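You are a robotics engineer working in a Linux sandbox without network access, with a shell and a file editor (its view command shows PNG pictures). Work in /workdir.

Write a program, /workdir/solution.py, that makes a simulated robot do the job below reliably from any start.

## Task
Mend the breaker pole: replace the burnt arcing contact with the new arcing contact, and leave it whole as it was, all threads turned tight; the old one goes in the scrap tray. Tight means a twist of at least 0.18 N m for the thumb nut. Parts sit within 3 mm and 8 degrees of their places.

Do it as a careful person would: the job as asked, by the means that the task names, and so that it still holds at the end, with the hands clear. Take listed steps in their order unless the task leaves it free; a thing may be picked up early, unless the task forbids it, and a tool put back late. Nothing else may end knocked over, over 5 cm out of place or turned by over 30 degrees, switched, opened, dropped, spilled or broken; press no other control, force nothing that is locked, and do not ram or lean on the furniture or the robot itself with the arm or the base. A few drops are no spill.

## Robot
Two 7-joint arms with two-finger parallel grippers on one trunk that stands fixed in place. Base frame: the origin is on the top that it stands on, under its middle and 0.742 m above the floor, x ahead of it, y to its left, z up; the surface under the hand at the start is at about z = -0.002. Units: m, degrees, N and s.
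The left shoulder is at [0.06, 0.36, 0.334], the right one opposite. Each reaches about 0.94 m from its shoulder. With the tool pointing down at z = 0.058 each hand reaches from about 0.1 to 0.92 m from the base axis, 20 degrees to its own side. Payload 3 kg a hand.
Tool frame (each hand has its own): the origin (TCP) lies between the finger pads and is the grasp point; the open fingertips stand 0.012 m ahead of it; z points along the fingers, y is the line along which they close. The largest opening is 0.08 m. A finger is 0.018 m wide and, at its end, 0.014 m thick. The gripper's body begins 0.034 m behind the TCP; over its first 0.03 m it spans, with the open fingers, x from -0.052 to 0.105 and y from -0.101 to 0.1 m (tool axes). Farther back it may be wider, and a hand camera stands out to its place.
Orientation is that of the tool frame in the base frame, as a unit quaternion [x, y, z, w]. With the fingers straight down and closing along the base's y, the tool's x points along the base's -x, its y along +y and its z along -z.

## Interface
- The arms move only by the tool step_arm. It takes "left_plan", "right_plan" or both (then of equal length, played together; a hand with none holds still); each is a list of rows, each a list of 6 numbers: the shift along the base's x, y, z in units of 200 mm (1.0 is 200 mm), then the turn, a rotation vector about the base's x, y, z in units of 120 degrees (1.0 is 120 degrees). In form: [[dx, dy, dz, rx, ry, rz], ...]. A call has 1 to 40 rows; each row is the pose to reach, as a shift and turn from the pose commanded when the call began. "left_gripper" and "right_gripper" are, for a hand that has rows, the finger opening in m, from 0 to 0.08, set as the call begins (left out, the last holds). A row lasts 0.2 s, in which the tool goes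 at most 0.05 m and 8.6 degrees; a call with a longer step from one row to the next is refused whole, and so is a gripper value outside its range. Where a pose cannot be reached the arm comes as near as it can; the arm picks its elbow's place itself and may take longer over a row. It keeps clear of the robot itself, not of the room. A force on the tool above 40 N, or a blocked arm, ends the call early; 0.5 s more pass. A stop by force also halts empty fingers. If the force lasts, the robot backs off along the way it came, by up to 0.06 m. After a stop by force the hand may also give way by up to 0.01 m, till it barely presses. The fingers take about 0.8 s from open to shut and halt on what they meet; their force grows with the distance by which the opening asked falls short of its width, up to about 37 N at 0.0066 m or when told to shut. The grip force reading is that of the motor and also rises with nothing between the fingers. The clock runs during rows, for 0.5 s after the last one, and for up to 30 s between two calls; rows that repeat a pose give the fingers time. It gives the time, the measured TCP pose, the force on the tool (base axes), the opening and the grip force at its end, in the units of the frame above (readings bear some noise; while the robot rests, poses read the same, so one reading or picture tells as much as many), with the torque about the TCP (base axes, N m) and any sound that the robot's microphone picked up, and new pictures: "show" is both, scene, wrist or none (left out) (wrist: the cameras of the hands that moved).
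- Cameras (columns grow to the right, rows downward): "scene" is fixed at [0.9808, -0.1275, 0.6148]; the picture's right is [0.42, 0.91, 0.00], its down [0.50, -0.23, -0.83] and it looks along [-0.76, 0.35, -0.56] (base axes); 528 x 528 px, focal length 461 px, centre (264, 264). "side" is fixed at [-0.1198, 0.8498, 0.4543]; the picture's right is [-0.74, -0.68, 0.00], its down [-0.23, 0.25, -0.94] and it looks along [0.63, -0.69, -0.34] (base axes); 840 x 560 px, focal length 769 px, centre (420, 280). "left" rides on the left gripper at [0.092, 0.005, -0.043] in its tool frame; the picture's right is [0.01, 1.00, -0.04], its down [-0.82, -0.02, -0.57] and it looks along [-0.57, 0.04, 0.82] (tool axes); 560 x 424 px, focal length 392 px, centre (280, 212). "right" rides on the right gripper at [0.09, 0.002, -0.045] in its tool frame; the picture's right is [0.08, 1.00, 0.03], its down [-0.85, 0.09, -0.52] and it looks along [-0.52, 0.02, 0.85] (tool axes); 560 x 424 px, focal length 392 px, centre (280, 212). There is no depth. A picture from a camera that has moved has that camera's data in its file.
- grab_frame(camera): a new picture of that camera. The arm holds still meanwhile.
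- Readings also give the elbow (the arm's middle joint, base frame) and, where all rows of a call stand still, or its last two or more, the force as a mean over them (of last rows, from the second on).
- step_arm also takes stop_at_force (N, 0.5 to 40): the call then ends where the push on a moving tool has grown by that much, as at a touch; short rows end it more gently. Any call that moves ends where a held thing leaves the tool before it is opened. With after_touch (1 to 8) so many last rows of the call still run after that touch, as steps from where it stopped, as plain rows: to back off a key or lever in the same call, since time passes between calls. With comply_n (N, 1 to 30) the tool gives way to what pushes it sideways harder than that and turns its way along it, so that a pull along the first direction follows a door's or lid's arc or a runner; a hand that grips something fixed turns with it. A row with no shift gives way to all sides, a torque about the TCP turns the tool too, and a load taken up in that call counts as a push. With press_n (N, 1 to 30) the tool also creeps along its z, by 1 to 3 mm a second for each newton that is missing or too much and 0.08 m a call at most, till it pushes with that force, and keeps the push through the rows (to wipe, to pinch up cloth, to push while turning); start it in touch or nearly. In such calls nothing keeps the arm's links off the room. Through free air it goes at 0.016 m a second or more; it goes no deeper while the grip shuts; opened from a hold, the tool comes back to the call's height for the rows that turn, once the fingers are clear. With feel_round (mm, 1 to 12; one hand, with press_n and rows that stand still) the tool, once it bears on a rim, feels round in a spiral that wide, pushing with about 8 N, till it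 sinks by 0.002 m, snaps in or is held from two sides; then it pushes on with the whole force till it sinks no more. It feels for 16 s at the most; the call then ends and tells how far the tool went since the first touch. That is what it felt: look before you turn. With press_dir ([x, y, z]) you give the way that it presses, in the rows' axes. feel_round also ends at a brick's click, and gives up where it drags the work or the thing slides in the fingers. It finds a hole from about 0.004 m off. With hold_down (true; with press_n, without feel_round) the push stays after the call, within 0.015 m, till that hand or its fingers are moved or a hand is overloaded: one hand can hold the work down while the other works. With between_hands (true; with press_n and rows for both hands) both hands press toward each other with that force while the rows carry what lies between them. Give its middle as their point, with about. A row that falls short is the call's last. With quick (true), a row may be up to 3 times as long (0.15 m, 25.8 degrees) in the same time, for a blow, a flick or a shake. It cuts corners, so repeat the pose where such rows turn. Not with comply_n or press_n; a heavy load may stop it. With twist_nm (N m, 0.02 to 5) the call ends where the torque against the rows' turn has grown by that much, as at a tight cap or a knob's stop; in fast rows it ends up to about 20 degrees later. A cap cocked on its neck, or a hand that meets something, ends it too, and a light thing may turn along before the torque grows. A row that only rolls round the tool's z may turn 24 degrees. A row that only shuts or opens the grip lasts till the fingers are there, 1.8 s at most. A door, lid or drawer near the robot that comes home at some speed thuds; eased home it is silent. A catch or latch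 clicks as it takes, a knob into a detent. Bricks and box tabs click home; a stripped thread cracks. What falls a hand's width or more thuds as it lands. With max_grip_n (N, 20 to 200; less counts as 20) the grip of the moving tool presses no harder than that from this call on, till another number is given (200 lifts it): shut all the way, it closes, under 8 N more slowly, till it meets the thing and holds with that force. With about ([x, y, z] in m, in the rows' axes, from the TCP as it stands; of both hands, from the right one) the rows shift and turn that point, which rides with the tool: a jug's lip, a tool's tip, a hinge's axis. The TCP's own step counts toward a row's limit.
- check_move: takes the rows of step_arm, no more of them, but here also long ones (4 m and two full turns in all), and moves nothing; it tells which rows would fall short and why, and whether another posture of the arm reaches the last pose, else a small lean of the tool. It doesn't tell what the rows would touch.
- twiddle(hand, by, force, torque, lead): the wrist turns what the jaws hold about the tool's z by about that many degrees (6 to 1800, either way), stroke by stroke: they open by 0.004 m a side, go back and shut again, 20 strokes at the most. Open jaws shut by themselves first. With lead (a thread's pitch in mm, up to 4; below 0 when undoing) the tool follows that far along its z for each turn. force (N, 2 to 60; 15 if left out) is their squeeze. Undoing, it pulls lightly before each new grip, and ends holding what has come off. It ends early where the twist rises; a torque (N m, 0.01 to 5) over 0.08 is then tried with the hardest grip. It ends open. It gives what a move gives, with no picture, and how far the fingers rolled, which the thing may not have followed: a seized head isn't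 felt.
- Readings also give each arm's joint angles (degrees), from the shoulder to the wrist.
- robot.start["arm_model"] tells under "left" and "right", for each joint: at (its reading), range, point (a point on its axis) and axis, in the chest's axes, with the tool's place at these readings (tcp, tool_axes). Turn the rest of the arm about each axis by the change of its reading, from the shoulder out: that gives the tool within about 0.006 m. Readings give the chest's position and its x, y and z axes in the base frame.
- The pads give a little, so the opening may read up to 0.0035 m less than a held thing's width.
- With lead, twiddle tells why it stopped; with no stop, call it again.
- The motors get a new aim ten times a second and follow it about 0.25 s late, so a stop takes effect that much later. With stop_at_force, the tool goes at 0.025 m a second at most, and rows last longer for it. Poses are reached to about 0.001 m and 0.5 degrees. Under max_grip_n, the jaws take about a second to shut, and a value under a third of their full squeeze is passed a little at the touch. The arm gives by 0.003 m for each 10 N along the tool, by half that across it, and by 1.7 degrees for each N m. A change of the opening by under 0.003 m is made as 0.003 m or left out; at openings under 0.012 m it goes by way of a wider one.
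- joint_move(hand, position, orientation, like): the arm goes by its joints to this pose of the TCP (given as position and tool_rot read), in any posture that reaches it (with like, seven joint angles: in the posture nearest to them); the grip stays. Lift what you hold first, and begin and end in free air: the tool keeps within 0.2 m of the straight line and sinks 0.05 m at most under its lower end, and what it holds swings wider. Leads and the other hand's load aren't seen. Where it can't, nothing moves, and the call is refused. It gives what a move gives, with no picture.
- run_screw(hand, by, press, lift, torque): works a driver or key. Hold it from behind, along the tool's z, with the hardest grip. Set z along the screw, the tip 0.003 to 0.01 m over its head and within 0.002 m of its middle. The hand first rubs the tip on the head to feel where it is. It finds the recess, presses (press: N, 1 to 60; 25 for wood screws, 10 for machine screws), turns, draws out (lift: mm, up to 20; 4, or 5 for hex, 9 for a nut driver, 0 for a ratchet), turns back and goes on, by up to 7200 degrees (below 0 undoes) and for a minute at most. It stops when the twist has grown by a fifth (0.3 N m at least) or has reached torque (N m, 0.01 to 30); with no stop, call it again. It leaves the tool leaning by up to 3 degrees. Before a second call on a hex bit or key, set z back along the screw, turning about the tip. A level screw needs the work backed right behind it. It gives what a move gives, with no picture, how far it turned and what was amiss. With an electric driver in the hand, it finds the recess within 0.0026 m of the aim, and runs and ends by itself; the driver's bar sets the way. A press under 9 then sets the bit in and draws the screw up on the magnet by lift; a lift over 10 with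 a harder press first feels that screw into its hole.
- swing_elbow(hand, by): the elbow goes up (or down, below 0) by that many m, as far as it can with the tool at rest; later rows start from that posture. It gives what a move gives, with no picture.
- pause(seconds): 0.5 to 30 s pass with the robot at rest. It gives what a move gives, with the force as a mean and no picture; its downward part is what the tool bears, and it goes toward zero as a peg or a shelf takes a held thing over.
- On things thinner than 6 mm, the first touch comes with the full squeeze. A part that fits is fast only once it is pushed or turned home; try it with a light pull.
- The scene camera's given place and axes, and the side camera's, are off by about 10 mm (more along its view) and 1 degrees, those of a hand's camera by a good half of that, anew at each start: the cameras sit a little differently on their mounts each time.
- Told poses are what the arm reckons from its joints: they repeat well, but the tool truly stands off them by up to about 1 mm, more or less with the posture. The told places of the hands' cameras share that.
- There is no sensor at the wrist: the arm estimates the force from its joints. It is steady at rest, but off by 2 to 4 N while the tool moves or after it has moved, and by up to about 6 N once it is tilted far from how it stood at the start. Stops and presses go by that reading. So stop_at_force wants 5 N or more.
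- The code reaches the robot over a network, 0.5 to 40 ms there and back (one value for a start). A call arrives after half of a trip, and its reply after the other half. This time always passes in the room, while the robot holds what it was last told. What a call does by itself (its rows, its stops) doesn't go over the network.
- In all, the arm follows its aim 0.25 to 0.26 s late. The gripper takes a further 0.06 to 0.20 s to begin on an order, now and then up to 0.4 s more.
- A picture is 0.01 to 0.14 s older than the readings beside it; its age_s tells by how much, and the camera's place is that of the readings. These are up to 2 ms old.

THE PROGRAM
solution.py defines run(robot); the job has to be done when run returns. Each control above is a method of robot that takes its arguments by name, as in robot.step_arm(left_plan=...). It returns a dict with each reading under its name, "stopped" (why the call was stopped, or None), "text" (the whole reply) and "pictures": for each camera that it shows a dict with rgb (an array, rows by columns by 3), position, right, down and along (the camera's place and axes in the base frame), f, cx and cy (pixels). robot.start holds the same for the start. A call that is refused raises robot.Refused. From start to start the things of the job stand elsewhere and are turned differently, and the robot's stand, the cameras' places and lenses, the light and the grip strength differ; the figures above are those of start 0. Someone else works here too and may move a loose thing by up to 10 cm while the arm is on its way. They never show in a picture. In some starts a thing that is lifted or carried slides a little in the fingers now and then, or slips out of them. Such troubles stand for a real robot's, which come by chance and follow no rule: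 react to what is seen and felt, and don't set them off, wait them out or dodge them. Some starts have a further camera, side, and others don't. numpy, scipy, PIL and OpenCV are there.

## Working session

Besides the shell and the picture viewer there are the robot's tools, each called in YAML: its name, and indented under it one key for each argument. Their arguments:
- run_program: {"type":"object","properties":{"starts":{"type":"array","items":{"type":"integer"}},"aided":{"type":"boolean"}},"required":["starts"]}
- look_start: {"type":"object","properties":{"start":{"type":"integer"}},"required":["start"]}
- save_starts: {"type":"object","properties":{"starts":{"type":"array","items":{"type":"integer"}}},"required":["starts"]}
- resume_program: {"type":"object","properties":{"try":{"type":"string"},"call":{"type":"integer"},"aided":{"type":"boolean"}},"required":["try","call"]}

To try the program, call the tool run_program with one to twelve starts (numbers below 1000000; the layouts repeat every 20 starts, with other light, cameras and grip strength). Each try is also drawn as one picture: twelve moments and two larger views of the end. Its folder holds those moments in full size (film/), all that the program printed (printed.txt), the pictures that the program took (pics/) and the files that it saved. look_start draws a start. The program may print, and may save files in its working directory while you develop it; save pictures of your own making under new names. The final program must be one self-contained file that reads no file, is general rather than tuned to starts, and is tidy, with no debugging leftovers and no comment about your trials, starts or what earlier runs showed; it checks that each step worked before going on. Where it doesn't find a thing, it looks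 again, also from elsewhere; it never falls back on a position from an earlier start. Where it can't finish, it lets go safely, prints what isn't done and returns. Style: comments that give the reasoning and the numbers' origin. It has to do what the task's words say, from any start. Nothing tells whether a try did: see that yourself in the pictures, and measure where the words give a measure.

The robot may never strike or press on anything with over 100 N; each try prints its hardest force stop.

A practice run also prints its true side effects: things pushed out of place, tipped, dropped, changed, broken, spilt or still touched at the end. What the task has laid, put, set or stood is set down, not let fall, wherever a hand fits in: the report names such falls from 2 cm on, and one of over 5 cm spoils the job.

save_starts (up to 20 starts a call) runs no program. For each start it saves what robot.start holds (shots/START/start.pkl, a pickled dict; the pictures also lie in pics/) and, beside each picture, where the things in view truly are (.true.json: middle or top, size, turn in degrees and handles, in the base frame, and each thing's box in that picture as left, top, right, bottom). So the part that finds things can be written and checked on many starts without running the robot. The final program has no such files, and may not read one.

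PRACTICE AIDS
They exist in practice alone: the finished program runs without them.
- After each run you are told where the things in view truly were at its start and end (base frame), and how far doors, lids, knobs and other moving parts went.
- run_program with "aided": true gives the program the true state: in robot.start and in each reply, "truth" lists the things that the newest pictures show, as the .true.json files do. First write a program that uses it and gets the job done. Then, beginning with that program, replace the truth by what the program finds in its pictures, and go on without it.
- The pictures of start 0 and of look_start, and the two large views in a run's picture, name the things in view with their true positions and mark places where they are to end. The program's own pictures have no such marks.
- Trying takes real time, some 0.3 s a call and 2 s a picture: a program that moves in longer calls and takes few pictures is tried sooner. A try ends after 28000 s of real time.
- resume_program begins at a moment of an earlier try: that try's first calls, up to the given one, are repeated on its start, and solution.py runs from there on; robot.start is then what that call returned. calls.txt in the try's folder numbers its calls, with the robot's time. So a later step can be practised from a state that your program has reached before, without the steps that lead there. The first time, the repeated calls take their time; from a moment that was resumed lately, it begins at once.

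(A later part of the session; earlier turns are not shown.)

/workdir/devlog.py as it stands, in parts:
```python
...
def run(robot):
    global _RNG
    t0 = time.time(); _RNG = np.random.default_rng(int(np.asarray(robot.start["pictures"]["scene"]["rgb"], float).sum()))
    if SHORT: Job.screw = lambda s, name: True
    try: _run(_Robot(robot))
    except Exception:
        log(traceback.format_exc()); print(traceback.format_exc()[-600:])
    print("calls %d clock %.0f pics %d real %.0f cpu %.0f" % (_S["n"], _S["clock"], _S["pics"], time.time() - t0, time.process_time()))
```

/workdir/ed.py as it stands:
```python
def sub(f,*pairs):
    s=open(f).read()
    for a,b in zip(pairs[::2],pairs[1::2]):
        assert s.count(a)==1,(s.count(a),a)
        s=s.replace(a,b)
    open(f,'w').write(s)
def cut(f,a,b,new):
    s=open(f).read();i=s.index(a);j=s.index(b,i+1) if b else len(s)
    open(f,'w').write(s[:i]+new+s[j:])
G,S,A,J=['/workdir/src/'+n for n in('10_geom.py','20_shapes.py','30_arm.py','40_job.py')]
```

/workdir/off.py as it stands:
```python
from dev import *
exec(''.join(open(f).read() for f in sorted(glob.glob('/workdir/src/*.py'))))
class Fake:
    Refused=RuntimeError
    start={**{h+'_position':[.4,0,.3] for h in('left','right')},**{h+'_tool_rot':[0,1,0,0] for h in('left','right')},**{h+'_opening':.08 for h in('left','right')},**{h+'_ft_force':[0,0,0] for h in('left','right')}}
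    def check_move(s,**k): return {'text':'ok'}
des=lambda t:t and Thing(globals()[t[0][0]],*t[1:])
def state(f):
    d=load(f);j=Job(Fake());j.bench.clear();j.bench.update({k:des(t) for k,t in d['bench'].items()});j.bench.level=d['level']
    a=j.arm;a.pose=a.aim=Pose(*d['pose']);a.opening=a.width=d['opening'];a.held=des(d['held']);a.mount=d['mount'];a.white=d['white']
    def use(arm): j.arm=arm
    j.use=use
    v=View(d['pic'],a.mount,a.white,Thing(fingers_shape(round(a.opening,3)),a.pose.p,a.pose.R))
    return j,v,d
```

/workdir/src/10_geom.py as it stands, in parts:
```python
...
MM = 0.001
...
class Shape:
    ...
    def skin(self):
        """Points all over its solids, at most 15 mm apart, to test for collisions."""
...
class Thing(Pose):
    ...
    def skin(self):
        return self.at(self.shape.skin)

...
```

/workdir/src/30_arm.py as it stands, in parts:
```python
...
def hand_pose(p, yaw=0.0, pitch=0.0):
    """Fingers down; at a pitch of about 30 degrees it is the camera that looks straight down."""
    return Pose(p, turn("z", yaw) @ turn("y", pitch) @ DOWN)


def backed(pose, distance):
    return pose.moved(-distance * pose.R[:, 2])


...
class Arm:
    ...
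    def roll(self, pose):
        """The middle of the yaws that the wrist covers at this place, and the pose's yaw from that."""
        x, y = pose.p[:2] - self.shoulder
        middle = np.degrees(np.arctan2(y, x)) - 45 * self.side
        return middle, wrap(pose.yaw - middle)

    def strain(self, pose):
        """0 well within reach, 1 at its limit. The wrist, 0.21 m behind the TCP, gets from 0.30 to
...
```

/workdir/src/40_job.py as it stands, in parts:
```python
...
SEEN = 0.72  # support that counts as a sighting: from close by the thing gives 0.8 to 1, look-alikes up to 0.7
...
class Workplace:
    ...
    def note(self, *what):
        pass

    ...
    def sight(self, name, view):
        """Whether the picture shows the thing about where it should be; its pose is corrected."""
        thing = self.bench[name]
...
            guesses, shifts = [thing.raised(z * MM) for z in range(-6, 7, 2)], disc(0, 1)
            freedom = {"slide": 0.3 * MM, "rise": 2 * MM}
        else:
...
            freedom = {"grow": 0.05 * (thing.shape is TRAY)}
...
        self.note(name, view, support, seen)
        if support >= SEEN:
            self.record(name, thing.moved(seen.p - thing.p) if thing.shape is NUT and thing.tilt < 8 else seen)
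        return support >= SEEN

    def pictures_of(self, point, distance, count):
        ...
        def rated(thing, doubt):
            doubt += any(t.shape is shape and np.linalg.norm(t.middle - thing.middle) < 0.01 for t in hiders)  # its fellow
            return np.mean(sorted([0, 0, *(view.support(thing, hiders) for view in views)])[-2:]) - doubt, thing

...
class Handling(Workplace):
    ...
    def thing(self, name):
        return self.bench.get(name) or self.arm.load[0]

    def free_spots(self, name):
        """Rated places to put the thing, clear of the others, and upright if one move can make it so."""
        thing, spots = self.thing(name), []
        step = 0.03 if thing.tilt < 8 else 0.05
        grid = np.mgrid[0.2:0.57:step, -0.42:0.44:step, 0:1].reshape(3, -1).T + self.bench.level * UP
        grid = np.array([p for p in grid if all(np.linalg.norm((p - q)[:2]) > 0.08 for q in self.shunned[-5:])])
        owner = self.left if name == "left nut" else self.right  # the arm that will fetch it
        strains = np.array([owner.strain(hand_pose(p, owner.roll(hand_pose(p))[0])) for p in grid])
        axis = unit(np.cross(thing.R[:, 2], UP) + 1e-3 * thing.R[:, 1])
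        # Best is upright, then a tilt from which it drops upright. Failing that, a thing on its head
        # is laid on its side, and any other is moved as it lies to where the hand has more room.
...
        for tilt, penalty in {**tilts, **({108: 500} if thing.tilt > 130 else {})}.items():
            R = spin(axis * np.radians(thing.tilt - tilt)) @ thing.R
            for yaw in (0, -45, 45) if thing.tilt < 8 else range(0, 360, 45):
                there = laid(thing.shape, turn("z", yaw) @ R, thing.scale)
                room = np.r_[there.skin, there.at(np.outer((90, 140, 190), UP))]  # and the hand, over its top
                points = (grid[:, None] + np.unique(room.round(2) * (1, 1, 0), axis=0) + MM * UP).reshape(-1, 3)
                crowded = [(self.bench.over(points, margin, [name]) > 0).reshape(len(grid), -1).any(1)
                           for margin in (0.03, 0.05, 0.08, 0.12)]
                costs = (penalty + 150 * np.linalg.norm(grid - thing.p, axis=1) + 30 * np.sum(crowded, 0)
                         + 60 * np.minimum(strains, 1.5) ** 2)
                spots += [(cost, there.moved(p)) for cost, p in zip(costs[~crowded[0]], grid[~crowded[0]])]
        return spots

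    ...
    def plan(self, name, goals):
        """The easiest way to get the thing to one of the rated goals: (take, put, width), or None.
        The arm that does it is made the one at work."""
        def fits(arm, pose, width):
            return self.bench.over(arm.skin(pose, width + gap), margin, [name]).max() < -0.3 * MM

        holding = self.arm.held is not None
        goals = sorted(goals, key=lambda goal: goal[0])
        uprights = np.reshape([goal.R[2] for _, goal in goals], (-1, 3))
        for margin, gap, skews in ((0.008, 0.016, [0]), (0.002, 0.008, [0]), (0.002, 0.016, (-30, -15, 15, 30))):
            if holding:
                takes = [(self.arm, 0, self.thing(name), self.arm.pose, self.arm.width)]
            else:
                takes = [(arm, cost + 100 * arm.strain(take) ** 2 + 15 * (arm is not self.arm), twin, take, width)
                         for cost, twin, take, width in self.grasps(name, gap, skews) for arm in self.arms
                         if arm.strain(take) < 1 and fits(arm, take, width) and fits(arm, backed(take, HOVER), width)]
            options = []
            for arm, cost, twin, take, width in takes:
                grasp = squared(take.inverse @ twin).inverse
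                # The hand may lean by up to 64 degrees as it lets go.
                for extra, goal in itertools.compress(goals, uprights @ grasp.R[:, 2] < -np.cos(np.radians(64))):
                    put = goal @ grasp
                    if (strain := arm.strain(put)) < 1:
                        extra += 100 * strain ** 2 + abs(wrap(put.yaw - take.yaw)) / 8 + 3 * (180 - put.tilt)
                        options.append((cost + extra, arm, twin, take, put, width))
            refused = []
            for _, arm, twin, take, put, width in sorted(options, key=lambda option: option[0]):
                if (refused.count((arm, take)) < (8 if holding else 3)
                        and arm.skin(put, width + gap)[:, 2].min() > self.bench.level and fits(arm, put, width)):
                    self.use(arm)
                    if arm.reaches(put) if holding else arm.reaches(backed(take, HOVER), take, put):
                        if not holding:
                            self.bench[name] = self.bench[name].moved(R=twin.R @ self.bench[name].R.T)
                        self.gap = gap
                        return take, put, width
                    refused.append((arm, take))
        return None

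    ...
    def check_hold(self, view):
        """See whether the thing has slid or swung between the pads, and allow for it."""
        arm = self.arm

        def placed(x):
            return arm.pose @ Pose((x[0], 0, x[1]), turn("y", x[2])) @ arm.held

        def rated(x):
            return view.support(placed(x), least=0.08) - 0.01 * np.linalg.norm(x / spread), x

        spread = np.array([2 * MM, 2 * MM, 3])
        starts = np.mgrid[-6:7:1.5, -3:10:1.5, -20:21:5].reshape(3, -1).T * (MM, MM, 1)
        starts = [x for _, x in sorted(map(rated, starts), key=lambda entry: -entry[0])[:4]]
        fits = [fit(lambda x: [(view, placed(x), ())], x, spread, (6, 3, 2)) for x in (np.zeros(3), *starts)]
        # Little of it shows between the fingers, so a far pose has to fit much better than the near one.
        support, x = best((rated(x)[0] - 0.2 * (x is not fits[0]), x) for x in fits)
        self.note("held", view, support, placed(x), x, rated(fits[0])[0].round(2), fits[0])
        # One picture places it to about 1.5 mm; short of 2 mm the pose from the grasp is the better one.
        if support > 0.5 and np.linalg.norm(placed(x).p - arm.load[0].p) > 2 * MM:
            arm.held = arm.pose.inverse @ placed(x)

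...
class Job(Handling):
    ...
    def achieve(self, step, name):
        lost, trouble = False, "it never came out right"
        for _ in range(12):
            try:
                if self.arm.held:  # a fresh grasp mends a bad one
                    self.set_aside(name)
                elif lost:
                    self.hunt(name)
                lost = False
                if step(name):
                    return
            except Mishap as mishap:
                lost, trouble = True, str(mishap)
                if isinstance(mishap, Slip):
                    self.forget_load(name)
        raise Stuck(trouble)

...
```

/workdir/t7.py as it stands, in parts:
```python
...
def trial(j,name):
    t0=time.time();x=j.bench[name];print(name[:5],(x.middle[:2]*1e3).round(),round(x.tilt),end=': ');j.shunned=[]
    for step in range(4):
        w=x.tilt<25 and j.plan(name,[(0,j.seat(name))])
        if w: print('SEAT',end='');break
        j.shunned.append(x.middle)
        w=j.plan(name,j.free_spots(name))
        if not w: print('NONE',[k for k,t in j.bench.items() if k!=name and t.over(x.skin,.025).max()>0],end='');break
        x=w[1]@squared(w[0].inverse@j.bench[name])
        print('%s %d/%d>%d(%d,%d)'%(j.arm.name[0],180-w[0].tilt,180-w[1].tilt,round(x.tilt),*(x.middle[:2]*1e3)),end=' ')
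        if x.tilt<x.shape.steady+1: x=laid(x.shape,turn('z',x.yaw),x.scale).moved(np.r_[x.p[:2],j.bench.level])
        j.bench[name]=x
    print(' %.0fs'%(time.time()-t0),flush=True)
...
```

View /workdir/v/m.png

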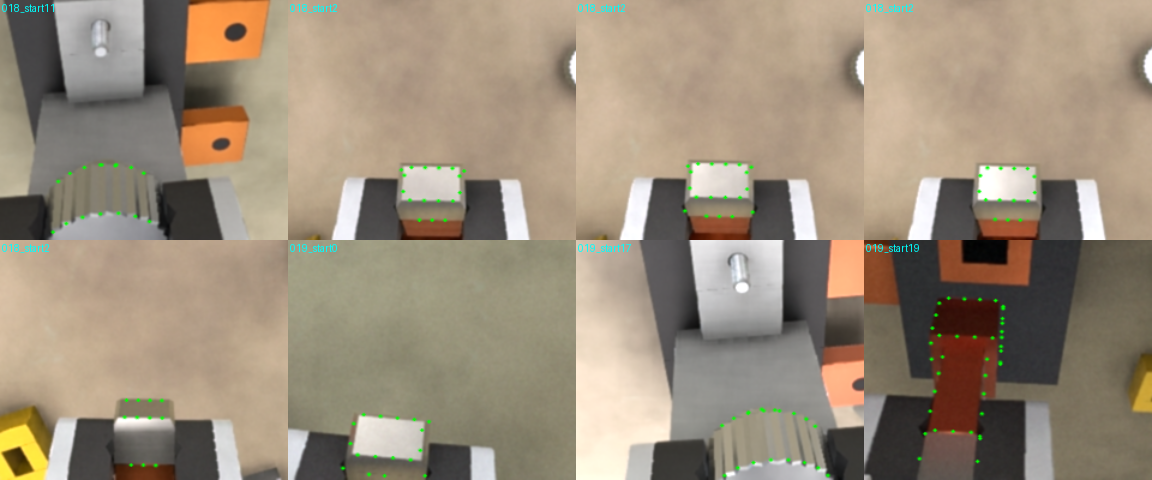

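```bash
cd /workdir && python - <<'EOF'
from ed import *
sub(J,'''        strains = np.array([owner.strain(hand_pose(p, owner.roll(hand_pose(p))[0])) for p in grid])
''','''        plain = [owner.strain(hand_pose(p, owner.roll(hand_pose(p))[0])) for p in grid]
''',
'''                costs = (penalty + 150 * np.linalg.norm(grid - thing.p, axis=1) + 30 * np.sum(crowded, 0)
                         + 60 * np.minimum(strains, 1.5) ** 2)
''','''                facing = np.degrees(np.arctan2(*-there.R[1::-1, 2]))  # the yaw of the hand that will right it
                strains = plain if tilt < 80 else [min(a.strain(hand_pose(p, facing, -20)) for a in self.arms) for p in grid]
                costs = (penalty + 150 * np.linalg.norm(grid - thing.p, axis=1) + 40 * np.sum(crowded, 0)
                         + 120 * np.minimum(strains, 1.5) ** 2)
''',
'''        for margin, gap, skews in ((0.008, 0.016, [0]), (0.002, 0.008, [0]), (0.002, 0.016, (-30, -15, 15, 30))):
''','''        # First with room to spare, then closely, then with jaws that turn the thing as they shut.
        for margin, gap, skews in ((0.008, 0.016, [0]), (0.002, 0.008, [0]), (0.002, 0.016, (-30, -15, 15, 30))):
''',
'''                if (refused.count((arm, take)) < (8 if holding else 3)
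                        and arm.skin(put, width + gap)[:, 2].min() > self.bench.level and fits(arm, put, width)):
''','''                end = backed(put, 4 * MM * (len(skews) > 1))  # at worst the fingertips may touch down first
                if (refused.count((arm, take)) < (8 if holding else 3)
                        and arm.skin(end, width + gap)[:, 2].min() > self.bench.level and fits(arm, end, width)):
''',
'rated(x)[0] - 0.2 * (x is not fits[0])','rated(x)[0] - 0.45 * (x is not fits[0])',
'if support > 0.5 and np.linalg.norm(placed(x).p','if rated(x)[0] > SEEN and np.linalg.norm(placed(x).p',
'''        self.note(name, view, support, seen)
        if support >= SEEN:
''','''        self.note(name, view, support, seen)
        if thing.tilt > 8 and support > 0.45 and np.linalg.norm(seen.middle - thing.middle) < 3 * MM:
            return True  # seen end-on it shows poorly: enough to confirm its place, not to better it
        if support >= SEEN:
''',
'for _ in range(12):','for _ in range(15):')
EOF
sed -i 's/_RNG = np.random.default_rng(int(/_RNG = np.random.default_rng(7 + int(/' devlog.py; sed -i 's/range(4):/range(5):/' t7.py; sed -i "s/        j.bench\[name\]=x$/        if 100<x.tilt<115: x=laid(x.shape,spin(unit(np.cross(x.R[:,2],UP))*np.radians(x.tilt-90))@x.R,x.scale).moved(np.r_[x.p[:2],j.bench.level])\n        j.bench[name]=x/" t7.py
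for k in 0 1; do timeout 560 python t7.py $k "new contact" "right nut" > v/t7$k.out 2>&1 & done; wait; cat v/t7[01].out | cut -c1-200
```

```text
new c [303. 119.] 96: l 0/0>96(550,329) l 46/35>14(499,230) SEAT 5s
new c [134.  45.] 96: l 0/0>96(499,380) l 46/35>14(500,230) SEAT 4s
new c [392.  46.] 96: l 0/0>96(499,330) l 47/34>14(500,230) SEAT 4s
new c [ 370. -173.] 98: l 20/63>14(549,230) SEAT 2s
new c [179.  59.] 98: l 0/0>98(549,329) l 20/63>14(500,229) SEAT 4s
right [214. -64.] 40: l 0/39>0(199,130) SEAT 9s
right [164.   5.] 40: r 0/39>0(200,130) SEAT 3s
right [404.  10.] 90: r 35/35>90(499,330) l 47/22>20(499,230) SEAT 5s
right [ 379. -119.] 90: l 35/38>20(200,130) SEAT 6s
right [153.  51.] 180: r 0/0>180(200,130) r 0/0>180(500,230) l 20/51>108(550,330) l 20/49>20(449,330) SEAT 12s
right [197.  63.] 180: l 20/52>108(500,330) l 46/23>20(499,229) SEAT 7s
new c [295. 231.] 96: r 20/19>96(450,-370) r 47/34>14(550,-370) SEAT 4s
new c [287.  33.] 96: l 35/34>96(350,430) l 20/62>14(300,330) SEAT 4s
new c [308.  96.] 96: r 0/0>96(399,-370) r 19/62>14(499,-370) SEAT 6s
new c [307.   5.] 98: r 20/63>14(449,-369) SEAT 2s
new c [283. -17.] 98: r 20/20>98(499,-369) r 19/63>14(399,-419) SEAT 3s
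right [471. 205.] 40: r 20/20>0(499,-370) SEAT 4s
right [431. 194.] 40: r 38/2>0(450,-370) SEAT 4s
right [461. 208.] 90: r 30/30>90(500,-370) r 20/49>20(400,-420) SEAT 4s
right [298. 175.] 90: NONE ['pole', 'hood'] 3s
right [462. -23.] 180: l 35/35>180(500,-319) r 47/24>108(500,-420) r 20/49>20(400,-420) SEAT 11s
right [423.  10.] 180: NONE ['pole', 'leaflet'] 8s
```

```bash
cd /workdir && ls && cat build.sh && wc -l src/* && cat src/40_job.py
```

```text
__pycache__
base.py
build.sh
cal.pkl
collect.py
dev.py
devlog.py
dims.py
dims2.py
dims3.py
ed.py
ev.py
exp1.py
lg.sh
mont.py
off.py
pics
runs
shots
solution.py
src
start0
t.py
t2.py
t3.py
t4.py
t5.py
t6.py
t7.py
t8.py
t9.py
u.py
v
#!/bin/bash
# build.sh final | build.sh [drops per m] [short 0/1]
cd /workdir; cat src/*.py > solution.py
[ "$1" = final ] || sed "s/@DROP@/${1:-0}/;s/@SHORT@/${2:-0}/" devlog.py >> solution.py
python -m py_compile solution.py && wc -l solution.py; python -m pyflakes solution.py 2>/dev/null | head
  458 src/10_geom.py
  160 src/20_shapes.py
  202 src/30_arm.py
  635 src/40_job.py
 1455 total


HOVER = 0.06  # from this far behind its grasp a thing is in the middle of the hand camera's picture
SEEN = 0.72  # support that counts as a sighting: from close by the thing gives 0.8 to 1, look-alikes up to 0.7
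SWING = 25  # degrees each way that the hand can roll beside the hood, with 7 to spare
LEAD = 2 * SWING / 360 * MM  # a nut's travel in one stroke, at 1 mm a turn
PARTS = {  # shape, seat on the pole, yaw (that of the nuts puts the hand's camera outward), depth of the fit
    "left nut": (NUT, (0, STUD_Y, EAR_TOP), -90, 16),
    "right nut": (NUT, (0, -STUD_Y, EAR_TOP), 90, 16),
    "hood": (HOOD, (0, 0, BODY_TOP), 0, 23),
    "keeper": (KEEPER, (0, 0, BODY_TOP), 0, 34),
    "burnt contact": (BURNT_CONTACT, (0, 0, SOCKET_FLOOR), 0, 14),
    "new contact": (NEW_CONTACT, (0, 0, SOCKET_FLOOR), 0, 14),
}


def squared(thing):
    """A thing in the tool frame, turned about the TCP till its sides lie flat on the pads."""
    jaws = thing.R[1] * (1, 1, 0)
    jaws = thing.R @ unit(jaws if thing.shape is NUT else jaws * (abs(jaws) == abs(jaws).max()))
    return Pose((0, 0, 0), spin(unit(np.cross(jaws, (0, 1, 0))) * np.arccos(min(jaws[1], 1)))) @ thing


class Workplace:
    """The two arms and what they have found out about the bench."""

    def __init__(self, robot):
        self.robot = robot
        self.bench = Bench(stands=Thing(STANDS, (0, 0, 0), np.eye(3)))
        self.right, self.left = self.arms = [Arm(robot, name, self.bench) for name in ("right", "left")]
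        self.arm = self.right

    def note(self, *what):
        pass

    def seat(self, name):
        shape, point, yaw, _ = PARTS[name]
        return self.bench["pole"].part(shape, point).moved(R=turn("z", yaw))

    def seated(self, name):
        """Whether it is in or on its seat, though perhaps not home."""
        thing = self.bench[name]
        return name in PARTS and np.linalg.norm((thing.p - self.seat(name).p) * (1, 1, 0.3)) < 4 * MM and thing.tilt < 8

    def rest(self, arm):
        arm.travel(hand_pose((0.38, 0.62 * arm.side, 0.42), -45 * arm.side))

    def use(self, arm):
        """One arm works while the other waits aside."""
        if arm is not self.arm:
            self.rest(self.arm)
            self.arm = arm
            if arm.pole is not None:
                self.align_bench()

    def align_bench(self):
        """The arms disagree by up to 1 mm on where things are; go by the one at work."""
        shift = self.arm.pole.p - self.bench["pole"].p
        self.bench.update({name: thing.moved(shift) for name, thing in self.bench.items()})
        self.bench.level = self.arm.pole.p[2]

    def survey(self):
        for arm in self.arms:  # the hands may start just behind the leaflet, whose top is below 0.3 m
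            arm.line(arm.aim.raised(0.40 - arm.aim.p[2]))
        self.rest(self.left)
        views = self.find_fixtures()
        self.calibrate(views)
        pole = self.right.pole
        self.bench["pole"], self.bench.level = pole, pole.p[2]
        views = [View(view.picture, self.right.mount, self.right.white, view.fingers) for view in views]
        if "leaflet" in self.bench:
            leaflet = self.bench["leaflet"].raised(pole.p[2])
            found = [search(view, [leaflet], disc(0.03, 0.004), 0.004, [pole], grow=0.1) for view in views]
            self.bench["leaflet"] = best([(0.6, leaflet)], *found)[1]
        for name, thing in (("tray", Thing(TRAY, pole.p, pole.R)), ("new contact", pole.part(NEW_CONTACT))):
            self.bench[name] = thing
            support, seen = best(*(self.scan(view, name, thing.shape.rests[:1], on_top=False) for view in views))
            self.bench[name] = seen or thing
            if support < SEEN:
                self.hunt(name)
        self.use(self.left)
        self.calibrate([])
        self.bench["pole"] = pole.part(BODY)
        self.bench.update({name: self.seat(name) for name in PARTS if name != "new contact"})
        self.align_bench()

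    def find_fixtures(self):
        """Find the pole, and the leaflet that the hands must keep off, from a safe height."""
        poles = [laid(CLOSED_POLE, turn("z", yaw), scale)
                 for yaw in range(-24, 25, 6) for scale in (0.9, 0.97, 1.04, 1.11)]
        leaflets = [Thing(LEAFLET, (0, 0, 0), turn("z", yaw) @ LEAFLET_LEAN, scale)
                    for yaw in range(-40, 41, 4) for scale in (0.97, 1.04, 1.11)]
        views, found = [], {"pole": [], "leaflet": []}
        for x, y in itertools.product((0.36, 0.48), (-0.25, 0, 0.22)):
            self.arm.travel(hand_pose((x, y, 0.40), pitch=25))
            view = self.arm.look()
            views.append(view)
            for name, guesses, radius, step in (("pole", poles, 0.22, 0.008), ("leaflet", leaflets, 0.36, 0.012)):
                found[name] += search(view, guesses, view.on_level(view.centre, 0) + disc(radius, step), step, grow=0.1)
            if len(views) >= 3 and all(best(sightings)[0] > 0.72 for sightings in found.values()):
                break
        self.bench.update({name: best(sightings)[1] for name, sightings in found.items() if best(sightings)[0] > 0.5})
        if "pole" not in self.bench:
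            raise Stuck("the pole can't be found")
        return views

    def calibrate(self, views):
        arm, pole, views = self.arm, self.bench["pole"], list(views)
        top = pole.at((0, 0, HOOD_TOP))
        for x, y, z, yaw, pitch in ((-0.02, 0, 0.11, 0, 0), (0.05, 0, 0.06, 0, 25), (0, 0.02, 0.06, 85, 0),
                                    (0, 0, 0.07, 170, 0), (0, 0.02, 0.05, 45, 0), (0, 0, 0.05, 0, 0)):
            arm.travel(arm.above(hand_pose(top + (x, y * arm.side, z), pole.yaw - yaw * arm.side, pitch)))
            views.append(arm.look())
        arm.grip(0)
        if not arm.touch(hand_pose(top - 0.02 * UP, pole.yaw), 1.2 * MM):
            raise Stuck("the hood isn't where it was seen")
        height = arm.pose.p[2] - TIP
        arm.line(arm.aim.raised(0.04))
        arm.mount, arm.pole, agreeing = calibrate(views, pole, height)
        if len(agreeing) < 5:
            raise Stuck(f"the {arm.name} camera's pictures of the pole don't agree")
        greys = np.concatenate([view.colour_of(arm.pole, "grey") for view in agreeing])
        arm.white = np.median(greys / greys.mean(1, keepdims=True), 0)

    def hiders(self, name):
        return self.bench.others(name) + self.arm.load

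    def scan(self, view, name, rests, on_top=True, radius=0.4):
        """Search a picture for the thing, lying in these ways on the bench or on other things."""
        thing = self.bench[name]
        step = 0.006 if thing.shape in (TRAY, HOOD) else 0.003
        places = view.on_level(view.centre, 0) + disc(radius, step)
        places = places[self.bench.over(places) == self.bench.over(places, but=["leaflet"])]
        if thing.shape is TRAY:
            places[:, 2] = self.bench.level
        else:
            places[:, 2] = self.bench.over(places, but=[name])
            middles = places + 0.015 * UP
            places = places[view.open_to(middles, self.hiders(name)) & view.busy(middles, 20)
                            & (on_top | (places[:, 2] == self.bench.level))]
        return search(view, lying(thing.shape, thing.scale, rests), places, step, self.hiders(name),
                      tries=6, grow=0.05 * (thing.shape is TRAY))

    def record(self, name, seen):
        self.bench[name] = min(seen.twins(), key=lambda twin: angle_between(twin.R, self.bench[name].R))

    def sight(self, name, view):
        """Whether the picture shows the thing about where it should be; its pose is corrected."""
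        thing = self.bench[name]
        if self.seated(name):  # it may be higher or lower, but has little play
            guesses, shifts = [thing.raised(z * MM) for z in range(-6, 7, 2)], disc(0, 1)
            freedom = {"slide": 0.3 * MM, "rise": 2 * MM}
        else:
            guesses, shifts = [thing.moved(R=turn("z", yaw)) for yaw in (-10, 0, 10)], disc(0.02, 0.002)
            freedom = {"grow": 0.05 * (thing.shape is TRAY)}
        support, seen = best(search(view, guesses, shifts, 0.002, self.hiders(name), **freedom))
        self.note(name, view, support, seen)
        if thing.tilt > 8 and support > 0.45 and np.linalg.norm(seen.middle - thing.middle) < 3 * MM:
            return True  # seen end-on it shows poorly: enough to confirm its place, not to better it
        if support >= SEEN:
            self.record(name, thing.moved(seen.p - thing.p) if thing.shape is NUT and thing.tilt < 8 else seen)
        return support >= SEEN

    def pictures_of(self, point, distance, count):
        """Up to so many pictures of a point from different sides, by whichever arm gets there."""
        views = []
        for arm in [self.arm] if self.arm.held else sorted(self.arms, key=lambda arm: arm is not self.arm):
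            middle = arm.roll(hand_pose(point))[0]
            for yaw in (-100, 0, 100, 50, -50) if count > 1 else (0, 50, -50, 100, -100):
                for pitch in (10, 30, -10, 50):
                    # The camera's line of sight, from its nominal mount in the tool frame.
                    pose = hand_pose(point, middle + yaw, pitch)
                    pose = pose.moved(-pose.R @ (np.array([0.091, 0, -0.044]) + distance * np.array([-0.5, 0, 0.87])))
                    pose = arm.above(pose)
                    if len(views) < count and arm.strain(pose) < 0.8:
                        self.use(arm)
                        if arm.reaches(pose):
                            arm.travel(pose, None if arm.held else WIDE)
                            views.append(arm.look())
                            break
            if len(views) >= min(count, 2):
                break
        return views

    def inspect(self, name, point):
        """Look at a place from three sides; the thing is there if one pose explains two pictures."""
        views, shape = self.pictures_of(point, 0.22, 3), self.bench[name].shape
        hiders, found = self.hiders(name), []

        def rated(thing, doubt):
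            doubt += any(t.shape is shape and np.linalg.norm(t.middle - thing.middle) < 0.01 for t in hiders)  # its fellow
            return np.mean(sorted([0, 0, *(view.support(thing, hiders) for view in views)])[-2:]) - doubt, thing

        if name in PARTS:  # it may have dropped back onto its seat, straight or askew
            thing = best(rated(self.seat(name).raised(z * MM), 0) for z in range(PARTS[name][3]))[1]
            found.append(rated(refine(views, thing, hiders, slide=0.5 * MM, rise=MM), 0))
            found.append(rated(refine(views, thing, hiders, (9, 7, 5, 3, 2), 2 * MM, 2 * MM, lean=10), 0.05))
        # A thing that fell may lean on another at any angle. That is rare, so it is tried last.
        leaning = [turn("y", tilt) @ turn("z", way) for tilt in (22, 45, 68, 120) for way in np.arange(0, shape.repeat, 45)]
        for rests, radius in ((shape.rests, 0.16), (leaning, 0.09)):
            for view in views:
                if best(found)[0] > (0.85 if rests is shape.rests else 0.8):
                    break
                for _, thing in sorted(self.scan(view, name, rests, radius=radius), key=lambda s: -s[0])[:3]:
                    found.append(rated(refine(views, thing, hiders), 0))
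                    if shape is not TRAY:
                        # One picture leaves the distance open: try others along the line of sight.
                        ray = unit(view.eye - thing.middle)
                        thing = best(rated(thing.moved(ray * d * MM), 0) for d in np.arange(-30, 45, 1.5))[1]
                        found.append(rated(refine(views, thing, hiders, rise=0.005), 0.03))
                        found.append(rated(refine(views, thing, hiders, (7, 5, 3, 2), rise=0.005, lean=10), 0.07))
        support, seen = best(found)
        for view in views:
            self.note(name, view, support, seen, "inspect")
        if support >= SEEN:
            self.record(name, seen)
        return support >= SEEN

    def hunt(self, name):
        """Find a thing that isn't where it was: first near there, then all over the bench."""
        last = self.bench[name].middle
        if self.inspect(name, last):
            return
        points = [np.array([x, y, 0]) for x in (0.22, 0.44) for y in (-0.4, -0.2, 0, 0.2, 0.4)]
        for point in sorted(points, key=lambda point: np.linalg.norm(point - last)):
            for view in self.pictures_of(point, 0.36, 1):
                support, seen = best(self.scan(view, name, self.bench[name].shape.rests))
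                self.note(name, view, support, seen, "wide")
                if support > 0.45 and self.inspect(name, seen.middle):
                    return
        raise Stuck(f"the {name} can't be found")


class Handling(Workplace):
    """Taking things up and setting them down."""

    def __init__(self, robot):
        super().__init__(robot)
        self.gap = 0.0  # how much wider than the thing in the hand the fingers have room to open
        self.shunned = []  # places where something was in the way
        self.threads = dict.fromkeys(PARTS, 0.0)  # how far each part had to be unscrewed

    def thing(self, name):
        return self.bench.get(name) or self.arm.load[0]

    def free_spots(self, name):
        """Rated places to put the thing, clear of the others, and upright if one move can make it so."""
        thing, spots = self.thing(name), []
        step = 0.03 if thing.tilt < 8 else 0.05
        grid = np.mgrid[0.2:0.57:step, -0.42:0.44:step, 0:1].reshape(3, -1).T + self.bench.level * UP
        grid = np.array([p for p in grid if all(np.linalg.norm((p - q)[:2]) > 0.08 for q in self.shunned[-5:])])
        owner = self.left if name == "left nut" else self.right  # the arm that will fetch it
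        plain = [owner.strain(hand_pose(p, owner.roll(hand_pose(p))[0])) for p in grid]
        axis = unit(np.cross(thing.R[:, 2], UP) + 1e-3 * thing.R[:, 1])
        # Best is upright, then a tilt from which it drops upright. Failing that, a thing on its head
        # is laid on its side, and any other is moved as it lies to where the hand has more room.
        tilts = {0: 0} if thing.tilt < 8 else {0: 0, min(thing.tilt, thing.shape.steady): 120, thing.tilt: 1000}
        for tilt, penalty in {**tilts, **({108: 500} if thing.tilt > 130 else {})}.items():
< truncated lines 304-364 >
...th))
            refused = []
            for _, arm, twin, take, put, width in sorted(options, key=lambda option: option[0]):
                end = backed(put, 4 * MM * (len(skews) > 1))  # at worst the fingertips may touch down first
                if (refused.count((arm, take)) < (8 if holding else 3)
                        and arm.skin(end, width + gap)[:, 2].min() > self.bench.level and fits(arm, end, width)):
                    self.use(arm)
                    if arm.reaches(put) if holding else arm.reaches(backed(take, HOVER), take, put):
                        if not holding:
                            self.bench[name] = self.bench[name].moved(R=twin.R @ self.bench[name].R.T)
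                        self.gap = gap
                        return take, put, width
                    refused.append((arm, take))
        return None

    def pick(self, name, take, width):
        arm, expected = self.arm, self.bench[name]
        arm.travel(backed(take, HOVER), width + self.gap)
        if not self.sight(name, arm.look()):
            raise Mishap("it isn't where it was")
        thing, seated = self.bench[name], self.seated(name)
        grasp = expected.inverse @ take
        take = thing @ grasp
        if arm.touch(take, 4 * MM) and arm.touch(take):  # a false alarm doesn't come twice
            arm.line(backed(arm.aim, 0.03))
            raise Mishap("something was in the fingers' way")
        arm.settle(take)
        if seated and thing.shape is NUT:
            offset = self.unscrew(name, take, width)
        else:
            offset = (take.p - arm.pose.p) @ take.R
            arm.grip(0)
        if abs(arm.opening - width) > 3.5 * MM:
            arm.grip(max(width, arm.opening) + self.gap)
            raise Mishap("the fingers didn't close on it")
        # The pads centre the thing between them, so only the error along them stays.
        arm.held, arm.width = squared(take.inverse @ self.bench.pop(name)).moved(offset * (1, 0, 1)), arm.opening
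        self.carried = name
        if seated:  # slowly out of its fit; the keeper's snap takes up to 25 N
            if not arm.line(arm.aim.raised((PARTS[name][3] + 6) * MM), 2 * MM):
                self.release(name, thing)
                raise Mishap("it didn't come off")

    def unscrew(self, name, take, width):
        """Turn the nut off in short strokes; gives how far it then sits from where it should in the hand."""
        arm = self.arm
        for stroke in range(75):
            here = take.raised(stroke * LEAD)
            arm.stroke(width + 0.009, here.moved(R=turn("z", -SWING)))
            before = arm.pose.p[2]
            # Each stroke also pulls up by 2 mm, about 5 N: the hand only follows once the nut is free.
            arm.stroke(0, here.moved(2 * MM * UP, turn("z", SWING)))
            if arm.pose.p[2] - before > 1.2 * MM:
                arm.line(arm.aim.raised(3 * MM), rest=2)
                if arm.pose.p[2] - before > 3.8 * MM:
                    self.note("strokes", stroke)
                    self.threads[name] = max(self.threads[name], stroke * LEAD)
                    return (before - here.p[2]) * UP
                arm.line(here.moved(R=turn("z", SWING)))
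        arm.grip(width + 0.009)
        raise Mishap("the nut doesn't come off")

    def check_hold(self, view):
        """See whether the thing has slid or swung between the pads, and allow for it."""
        arm = self.arm

        def placed(x):
            return arm.pose @ Pose((x[0], 0, x[1]), turn("y", x[2])) @ arm.held

        def rated(x):
            return view.support(placed(x), least=0.08) - 0.01 * np.linalg.norm(x / spread), x

        spread = np.array([2 * MM, 2 * MM, 3])
        starts = np.mgrid[-6:7:1.5, -3:10:1.5, -20:21:5].reshape(3, -1).T * (MM, MM, 1)
        starts = [x for _, x in sorted(map(rated, starts), key=lambda entry: -entry[0])[:4]]
        fits = [fit(lambda x: [(view, placed(x), ())], x, spread, (6, 3, 2)) for x in (np.zeros(3), *starts)]
        # Little of it shows between the fingers, so a far pose has to fit much better than the near one.
        support, x = best((rated(x)[0] - 0.45 * (x is not fits[0]), x) for x in fits)
        self.note("held", view, support, placed(x), x, rated(fits[0])[0].round(2), fits[0])
        # One picture places it to about 1.5 mm; short of 2 mm the pose from the grasp is the better one.
        if rated(x)[0] > SEEN and np.linalg.norm(placed(x).p - arm.load[0].p) > 2 * MM:
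            arm.held = arm.pose.inverse @ placed(x)

    def release(self, name, thing):
        arm = self.arm
        self.bench[name], arm.held = thing, None
        arm.grip(arm.width + self.gap)
        arm.line(backed(arm.aim, HOVER), 0.015, rest=2)

    def is_bare(self, view, thing):
        """Whether the picture shows nothing where the thing is to stand."""
        points = thing.middle * (1, 1, 0) + self.bench.level * UP + disc(0.1, 0.003)
        points = points[(thing.over(points, 0.01) > 0) & view.open_to(points, self.hiders(None), grow=6)]
        self.note("bare", len(points), view.busy(points, 1).sum())
        return view.busy(points, 1).sum() < 15

    def lower(self, name, put):
        """Let the thing down till it bears, and let go."""
        arm = self.arm
        arm.touch(put.raised(0.015), 4 * MM)
        for _ in range(2):  # a false alarm doesn't come twice
            if arm.pose.p[2] - put.p[2] > 3 * MM:
                arm.touch(put.raised(-0.012))
        self.note("down", arm.pose.p - put.p)
        if arm.pose.p[2] - put.p[2] > 0.01:
            self.shunned.append(put.p * (1, 1, 0))
            raise Mishap("it met something on the way down")
        self.release(name, put @ arm.held)
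        if 8 < self.bench[name].tilt < 80 or not self.sight(name, arm.look()):
            self.hunt(name)

    def set_aside(self, name):
        arm = self.arm
        for _ in range(4):
            way = self.plan(name, self.free_spots(name))
            if way is None:
                break
            goal = way[1] @ arm.held
            arm.travel(way[1].raised(0.08))
            view = arm.look()
            self.check_hold(view)
            if self.is_bare(view, goal):
                return self.lower(name, goal @ arm.held.inverse)
            self.shunned.append(goal.p)
        self.shunned.clear()
        raise Mishap("there is no free place for it")


class Job(Handling):
    """The repair itself. Each step tells whether it is done, and is tried again till it is."""

    def fetch(self, name, goals):
        """Take the thing so that it can go to a goal. Where it lies badly for that, it is first
        righted or moved into the open, and the answer is no."""
        direct = abs(self.bench[name].tilt - goals[0][1].tilt) < 25 and self.plan(name, goals)
        if not direct:
            self.shunned.append(self.bench[name].middle)
        way = direct or self.plan(name, self.free_spots(name))
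        if way is None:
            raise Mishap("the hands can't get at it")
        self.pick(name, way[0], way[2])
        if not direct:
            self.set_aside(name)
        return bool(direct)

    def take_off(self, name):
        def aside():
            return self.bench.over(self.bench[name].skin * (1, 1, 0), 0.005, [name]).max() <= self.bench.level

        if not aside() and self.fetch(name, self.free_spots(name)):
            self.set_aside(name)
        return aside()

    def scrap(self, name):
        def spots():
            thing, tray = self.thing(name), self.bench["tray"]
            R = np.eye(3) if thing.tilt < 30 else turn("z", -thing.yaw) @ thing.R
            return [(np.hypot(x, y) / 2, laid(thing.shape, turn("z", tray.yaw + yaw) @ R, thing.scale).moved(tray.at((x, y, 4))))
                    for x, y, yaw in itertools.product((0, -12, 12), (0, -24, 24), range(0, 360, 45))]

        def in_tray():
            return (abs(self.bench["tray"].local(self.bench[name].middle)) < (40, 55, 38)).all()

        if not in_tray() and self.fetch(name, spots()):
            arm = self.arm
            for _ in range(3):
                tray, way = self.bench["tray"], self.plan(name, spots())
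                if way is None:
                    raise Mishap("the tray is out of this arm's reach")
                goal = way[1] @ arm.held
                arm.travel(way[1].raised(0.08))
                view = arm.look()
                self.check_hold(view)
                if not self.sight("tray", view):
                    self.hunt("tray")
                elif np.linalg.norm(self.bench["tray"].p - tray.p) < 6 * MM:
                    self.lower(name, goal @ arm.held.inverse)
                    break
            else:
                raise Mishap("the tray isn't seen twice in one place")
            if not self.sight("tray", self.arm.look()):
                self.hunt("tray")
        return in_tray()

    def put_on(self, name):
        if not self.fetch(name, [(0, self.seat(name))]):
            return False
        seat = self.seat(name)
        # A nut that was found loose catches its thread up to 2 mm higher than it was unscrewed.
        self.insert(name, seat.raised(max(self.threads.values()) + MM) if seat.shape is NUT else seat)
        fast = self.screw(name) if seat.shape is NUT else self.press(name)
        self.release(name, seat)
        if not self.sight(name, self.arm.look()):
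            self.hunt(name)
        self.note("home", self.bench[name].p - self.seat(name).p, fast)
        return fast and self.seated(name) and np.linalg.norm(self.bench[name].p - self.seat(name).p) < 2.5 * MM

    def insert(self, name, goal):
        def is_in():
            return arm.pose.p[2] - put.p[2] < 4.5 * MM and np.linalg.norm(arm.pose.p - put.p) < 7 * MM

        arm = self.arm
        arm.travel((goal @ arm.held.inverse).raised(HOVER - 0.005))
        view = arm.look()
        self.check_hold(view)
        pole = refine([view], self.bench["pole"], self.hiders("pole"), slide=0.002)
        self.note("pole", pole.at(PARTS[name][1]) - self.seat(name).p, round(pole.yaw - self.bench["pole"].yaw, 2))
        put = goal @ arm.held.inverse
        entry = put.raised(self.seat(name).at(PARTS[name][3] * UP)[2] - goal.p[2] + 8 * MM)
        arm.touch(entry, 4 * MM)
        arm.settle(entry)
        arm.touch(put.raised(-8 * MM))
        if not is_in():
            self.note("missed", arm.pose.p - put.p)
            arm.play([arm.aim] * 2, press_n=10, feel_round=4)
        self.note("insert", arm.pose.p - put.p, round(wrap(arm.pose.yaw - put.yaw), 2))
        if not is_in():
            arm.line(arm.aim.raised(0.03), 2 * MM)
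            raise Mishap("it didn't go into its seat")

    def press(self, name):
        """Push it home: such fits take up to 25 N. The keeper has to be heard to snap; the hood only rests."""
        arm = self.arm
        snapped = "snap" in arm.text
        if name != "hood":
            for _ in range(2):
                arm.play([arm.aim] * 14, press_n=30)
                snapped = snapped or "snap" in arm.text
                self.note("press", 0, arm.force, snapped)
                if snapped or name != "keeper":
                    break
            # The arm gives 3 mm for each 10 N: take that back, or the fingers spring down as they open.
            arm.line(arm.aim.raised(0.3 * MM * max(arm.force[2], 0)), 3 * MM)
            arm.aim = arm.pose
        return snapped or name != "keeper"

    def screw(self, name):
        """Run the nut down in strokes; tells whether it got tight."""
        arm, seat = self.arm, self.seat(name)
        point, lift, _, _ = NUT.grips[0]
        home, opening = hand_pose(seat.at((point + lift) * UP), seat.yaw), arm.width + 0.009
        self.bench[name], arm.held = seat, None
        arm.grip(opening)
        arm.line(home.raised(self.threads[name]))
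        stops = 0
        for stroke in range(75):
            height = max(self.threads[name] - stroke * LEAD, 0)
            end = home.moved((height - MM) * UP, turn("z", -SWING))  # a push of 1 mm starts the thread
            arm.stroke(opening, home.moved(height * UP, turn("z", SWING)))
            if stops == 3:
                return True
            if height > 0:
                arm.stroke(0, end)
            else:
                # The torque reading wanders by 0.1 N m, so 0.3 is asked for the 0.18 needed, three strokes
                # running. Each stroke is finished all the same: the pads then slip, at 0.4 to 0.6 N m.
                arm.grip(0)
                stops = 0 if arm.play(arm.toward(end, MM, 5), twist_nm=0.3) else stops + 1
                if stops:
                    arm.line(end)
                self.note("twist", stroke, stops)
            if abs(arm.opening - arm.width) > 3.5 * MM:  # the nut isn't between the fingers
                break
        return False

    def achieve(self, step, name):
        lost, trouble = False, "it never came out right"
        for _ in range(15):
            try:
                if self.arm.held:  # a fresh grasp mends a bad one
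                    self.set_aside(name)
                elif lost:
                    self.hunt(name)
                lost = False
                if step(name):
                    return
            except Mishap as mishap:
                lost, trouble = True, str(mishap)
                if isinstance(mishap, Slip):
                    self.forget_load(name)
        raise Stuck(trouble)

    def forget_load(self, name):
        """After a slip: open at once, as the fingers may have shut on something else, and expect
        the thing below the hand."""
        arm, thing = self.arm, self.arm.load[0]
        self.bench[name], arm.held = thing.raised(self.bench.over(thing.p[None])[0]), None
        arm.grip(arm.width + self.gap)

    def let_go(self, name):
        """Put down what is in the hand and take the hands away."""
        with contextlib.suppress(Mishap, Stuck):
            if self.arm.held:
                self.set_aside(name)
        with contextlib.suppress(Mishap):
            if self.arm.held:
                self.arm.touch(self.arm.pose.raised(-self.arm.pose.p[2]), 3 * MM)
                self.release(name, self.arm.load[0])
        self.arm.held = None
        with contextlib.suppress(Mishap):
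            self.rest(self.arm)


def run(robot):
    job = Job(robot)
    steps = [(job.take_off, name) for name in ("left nut", "right nut", "hood", "keeper")]
    steps += [(job.scrap, "burnt contact")]
    steps += [(job.put_on, name) for name in ("new contact", "keeper", "hood", "right nut", "left nut")]
    try:
        job.survey()
        while steps:
            job.achieve(*steps[0])
            steps.pop(0)
    except (Mishap, Stuck) as trouble:
        print(f"Stopped: {trouble}. Not done:",
              "; ".join(f"{step.__name__.replace('_', ' ')} the {name}" for step, name in steps))
    job.let_go(steps[0][1] if steps else None)
```

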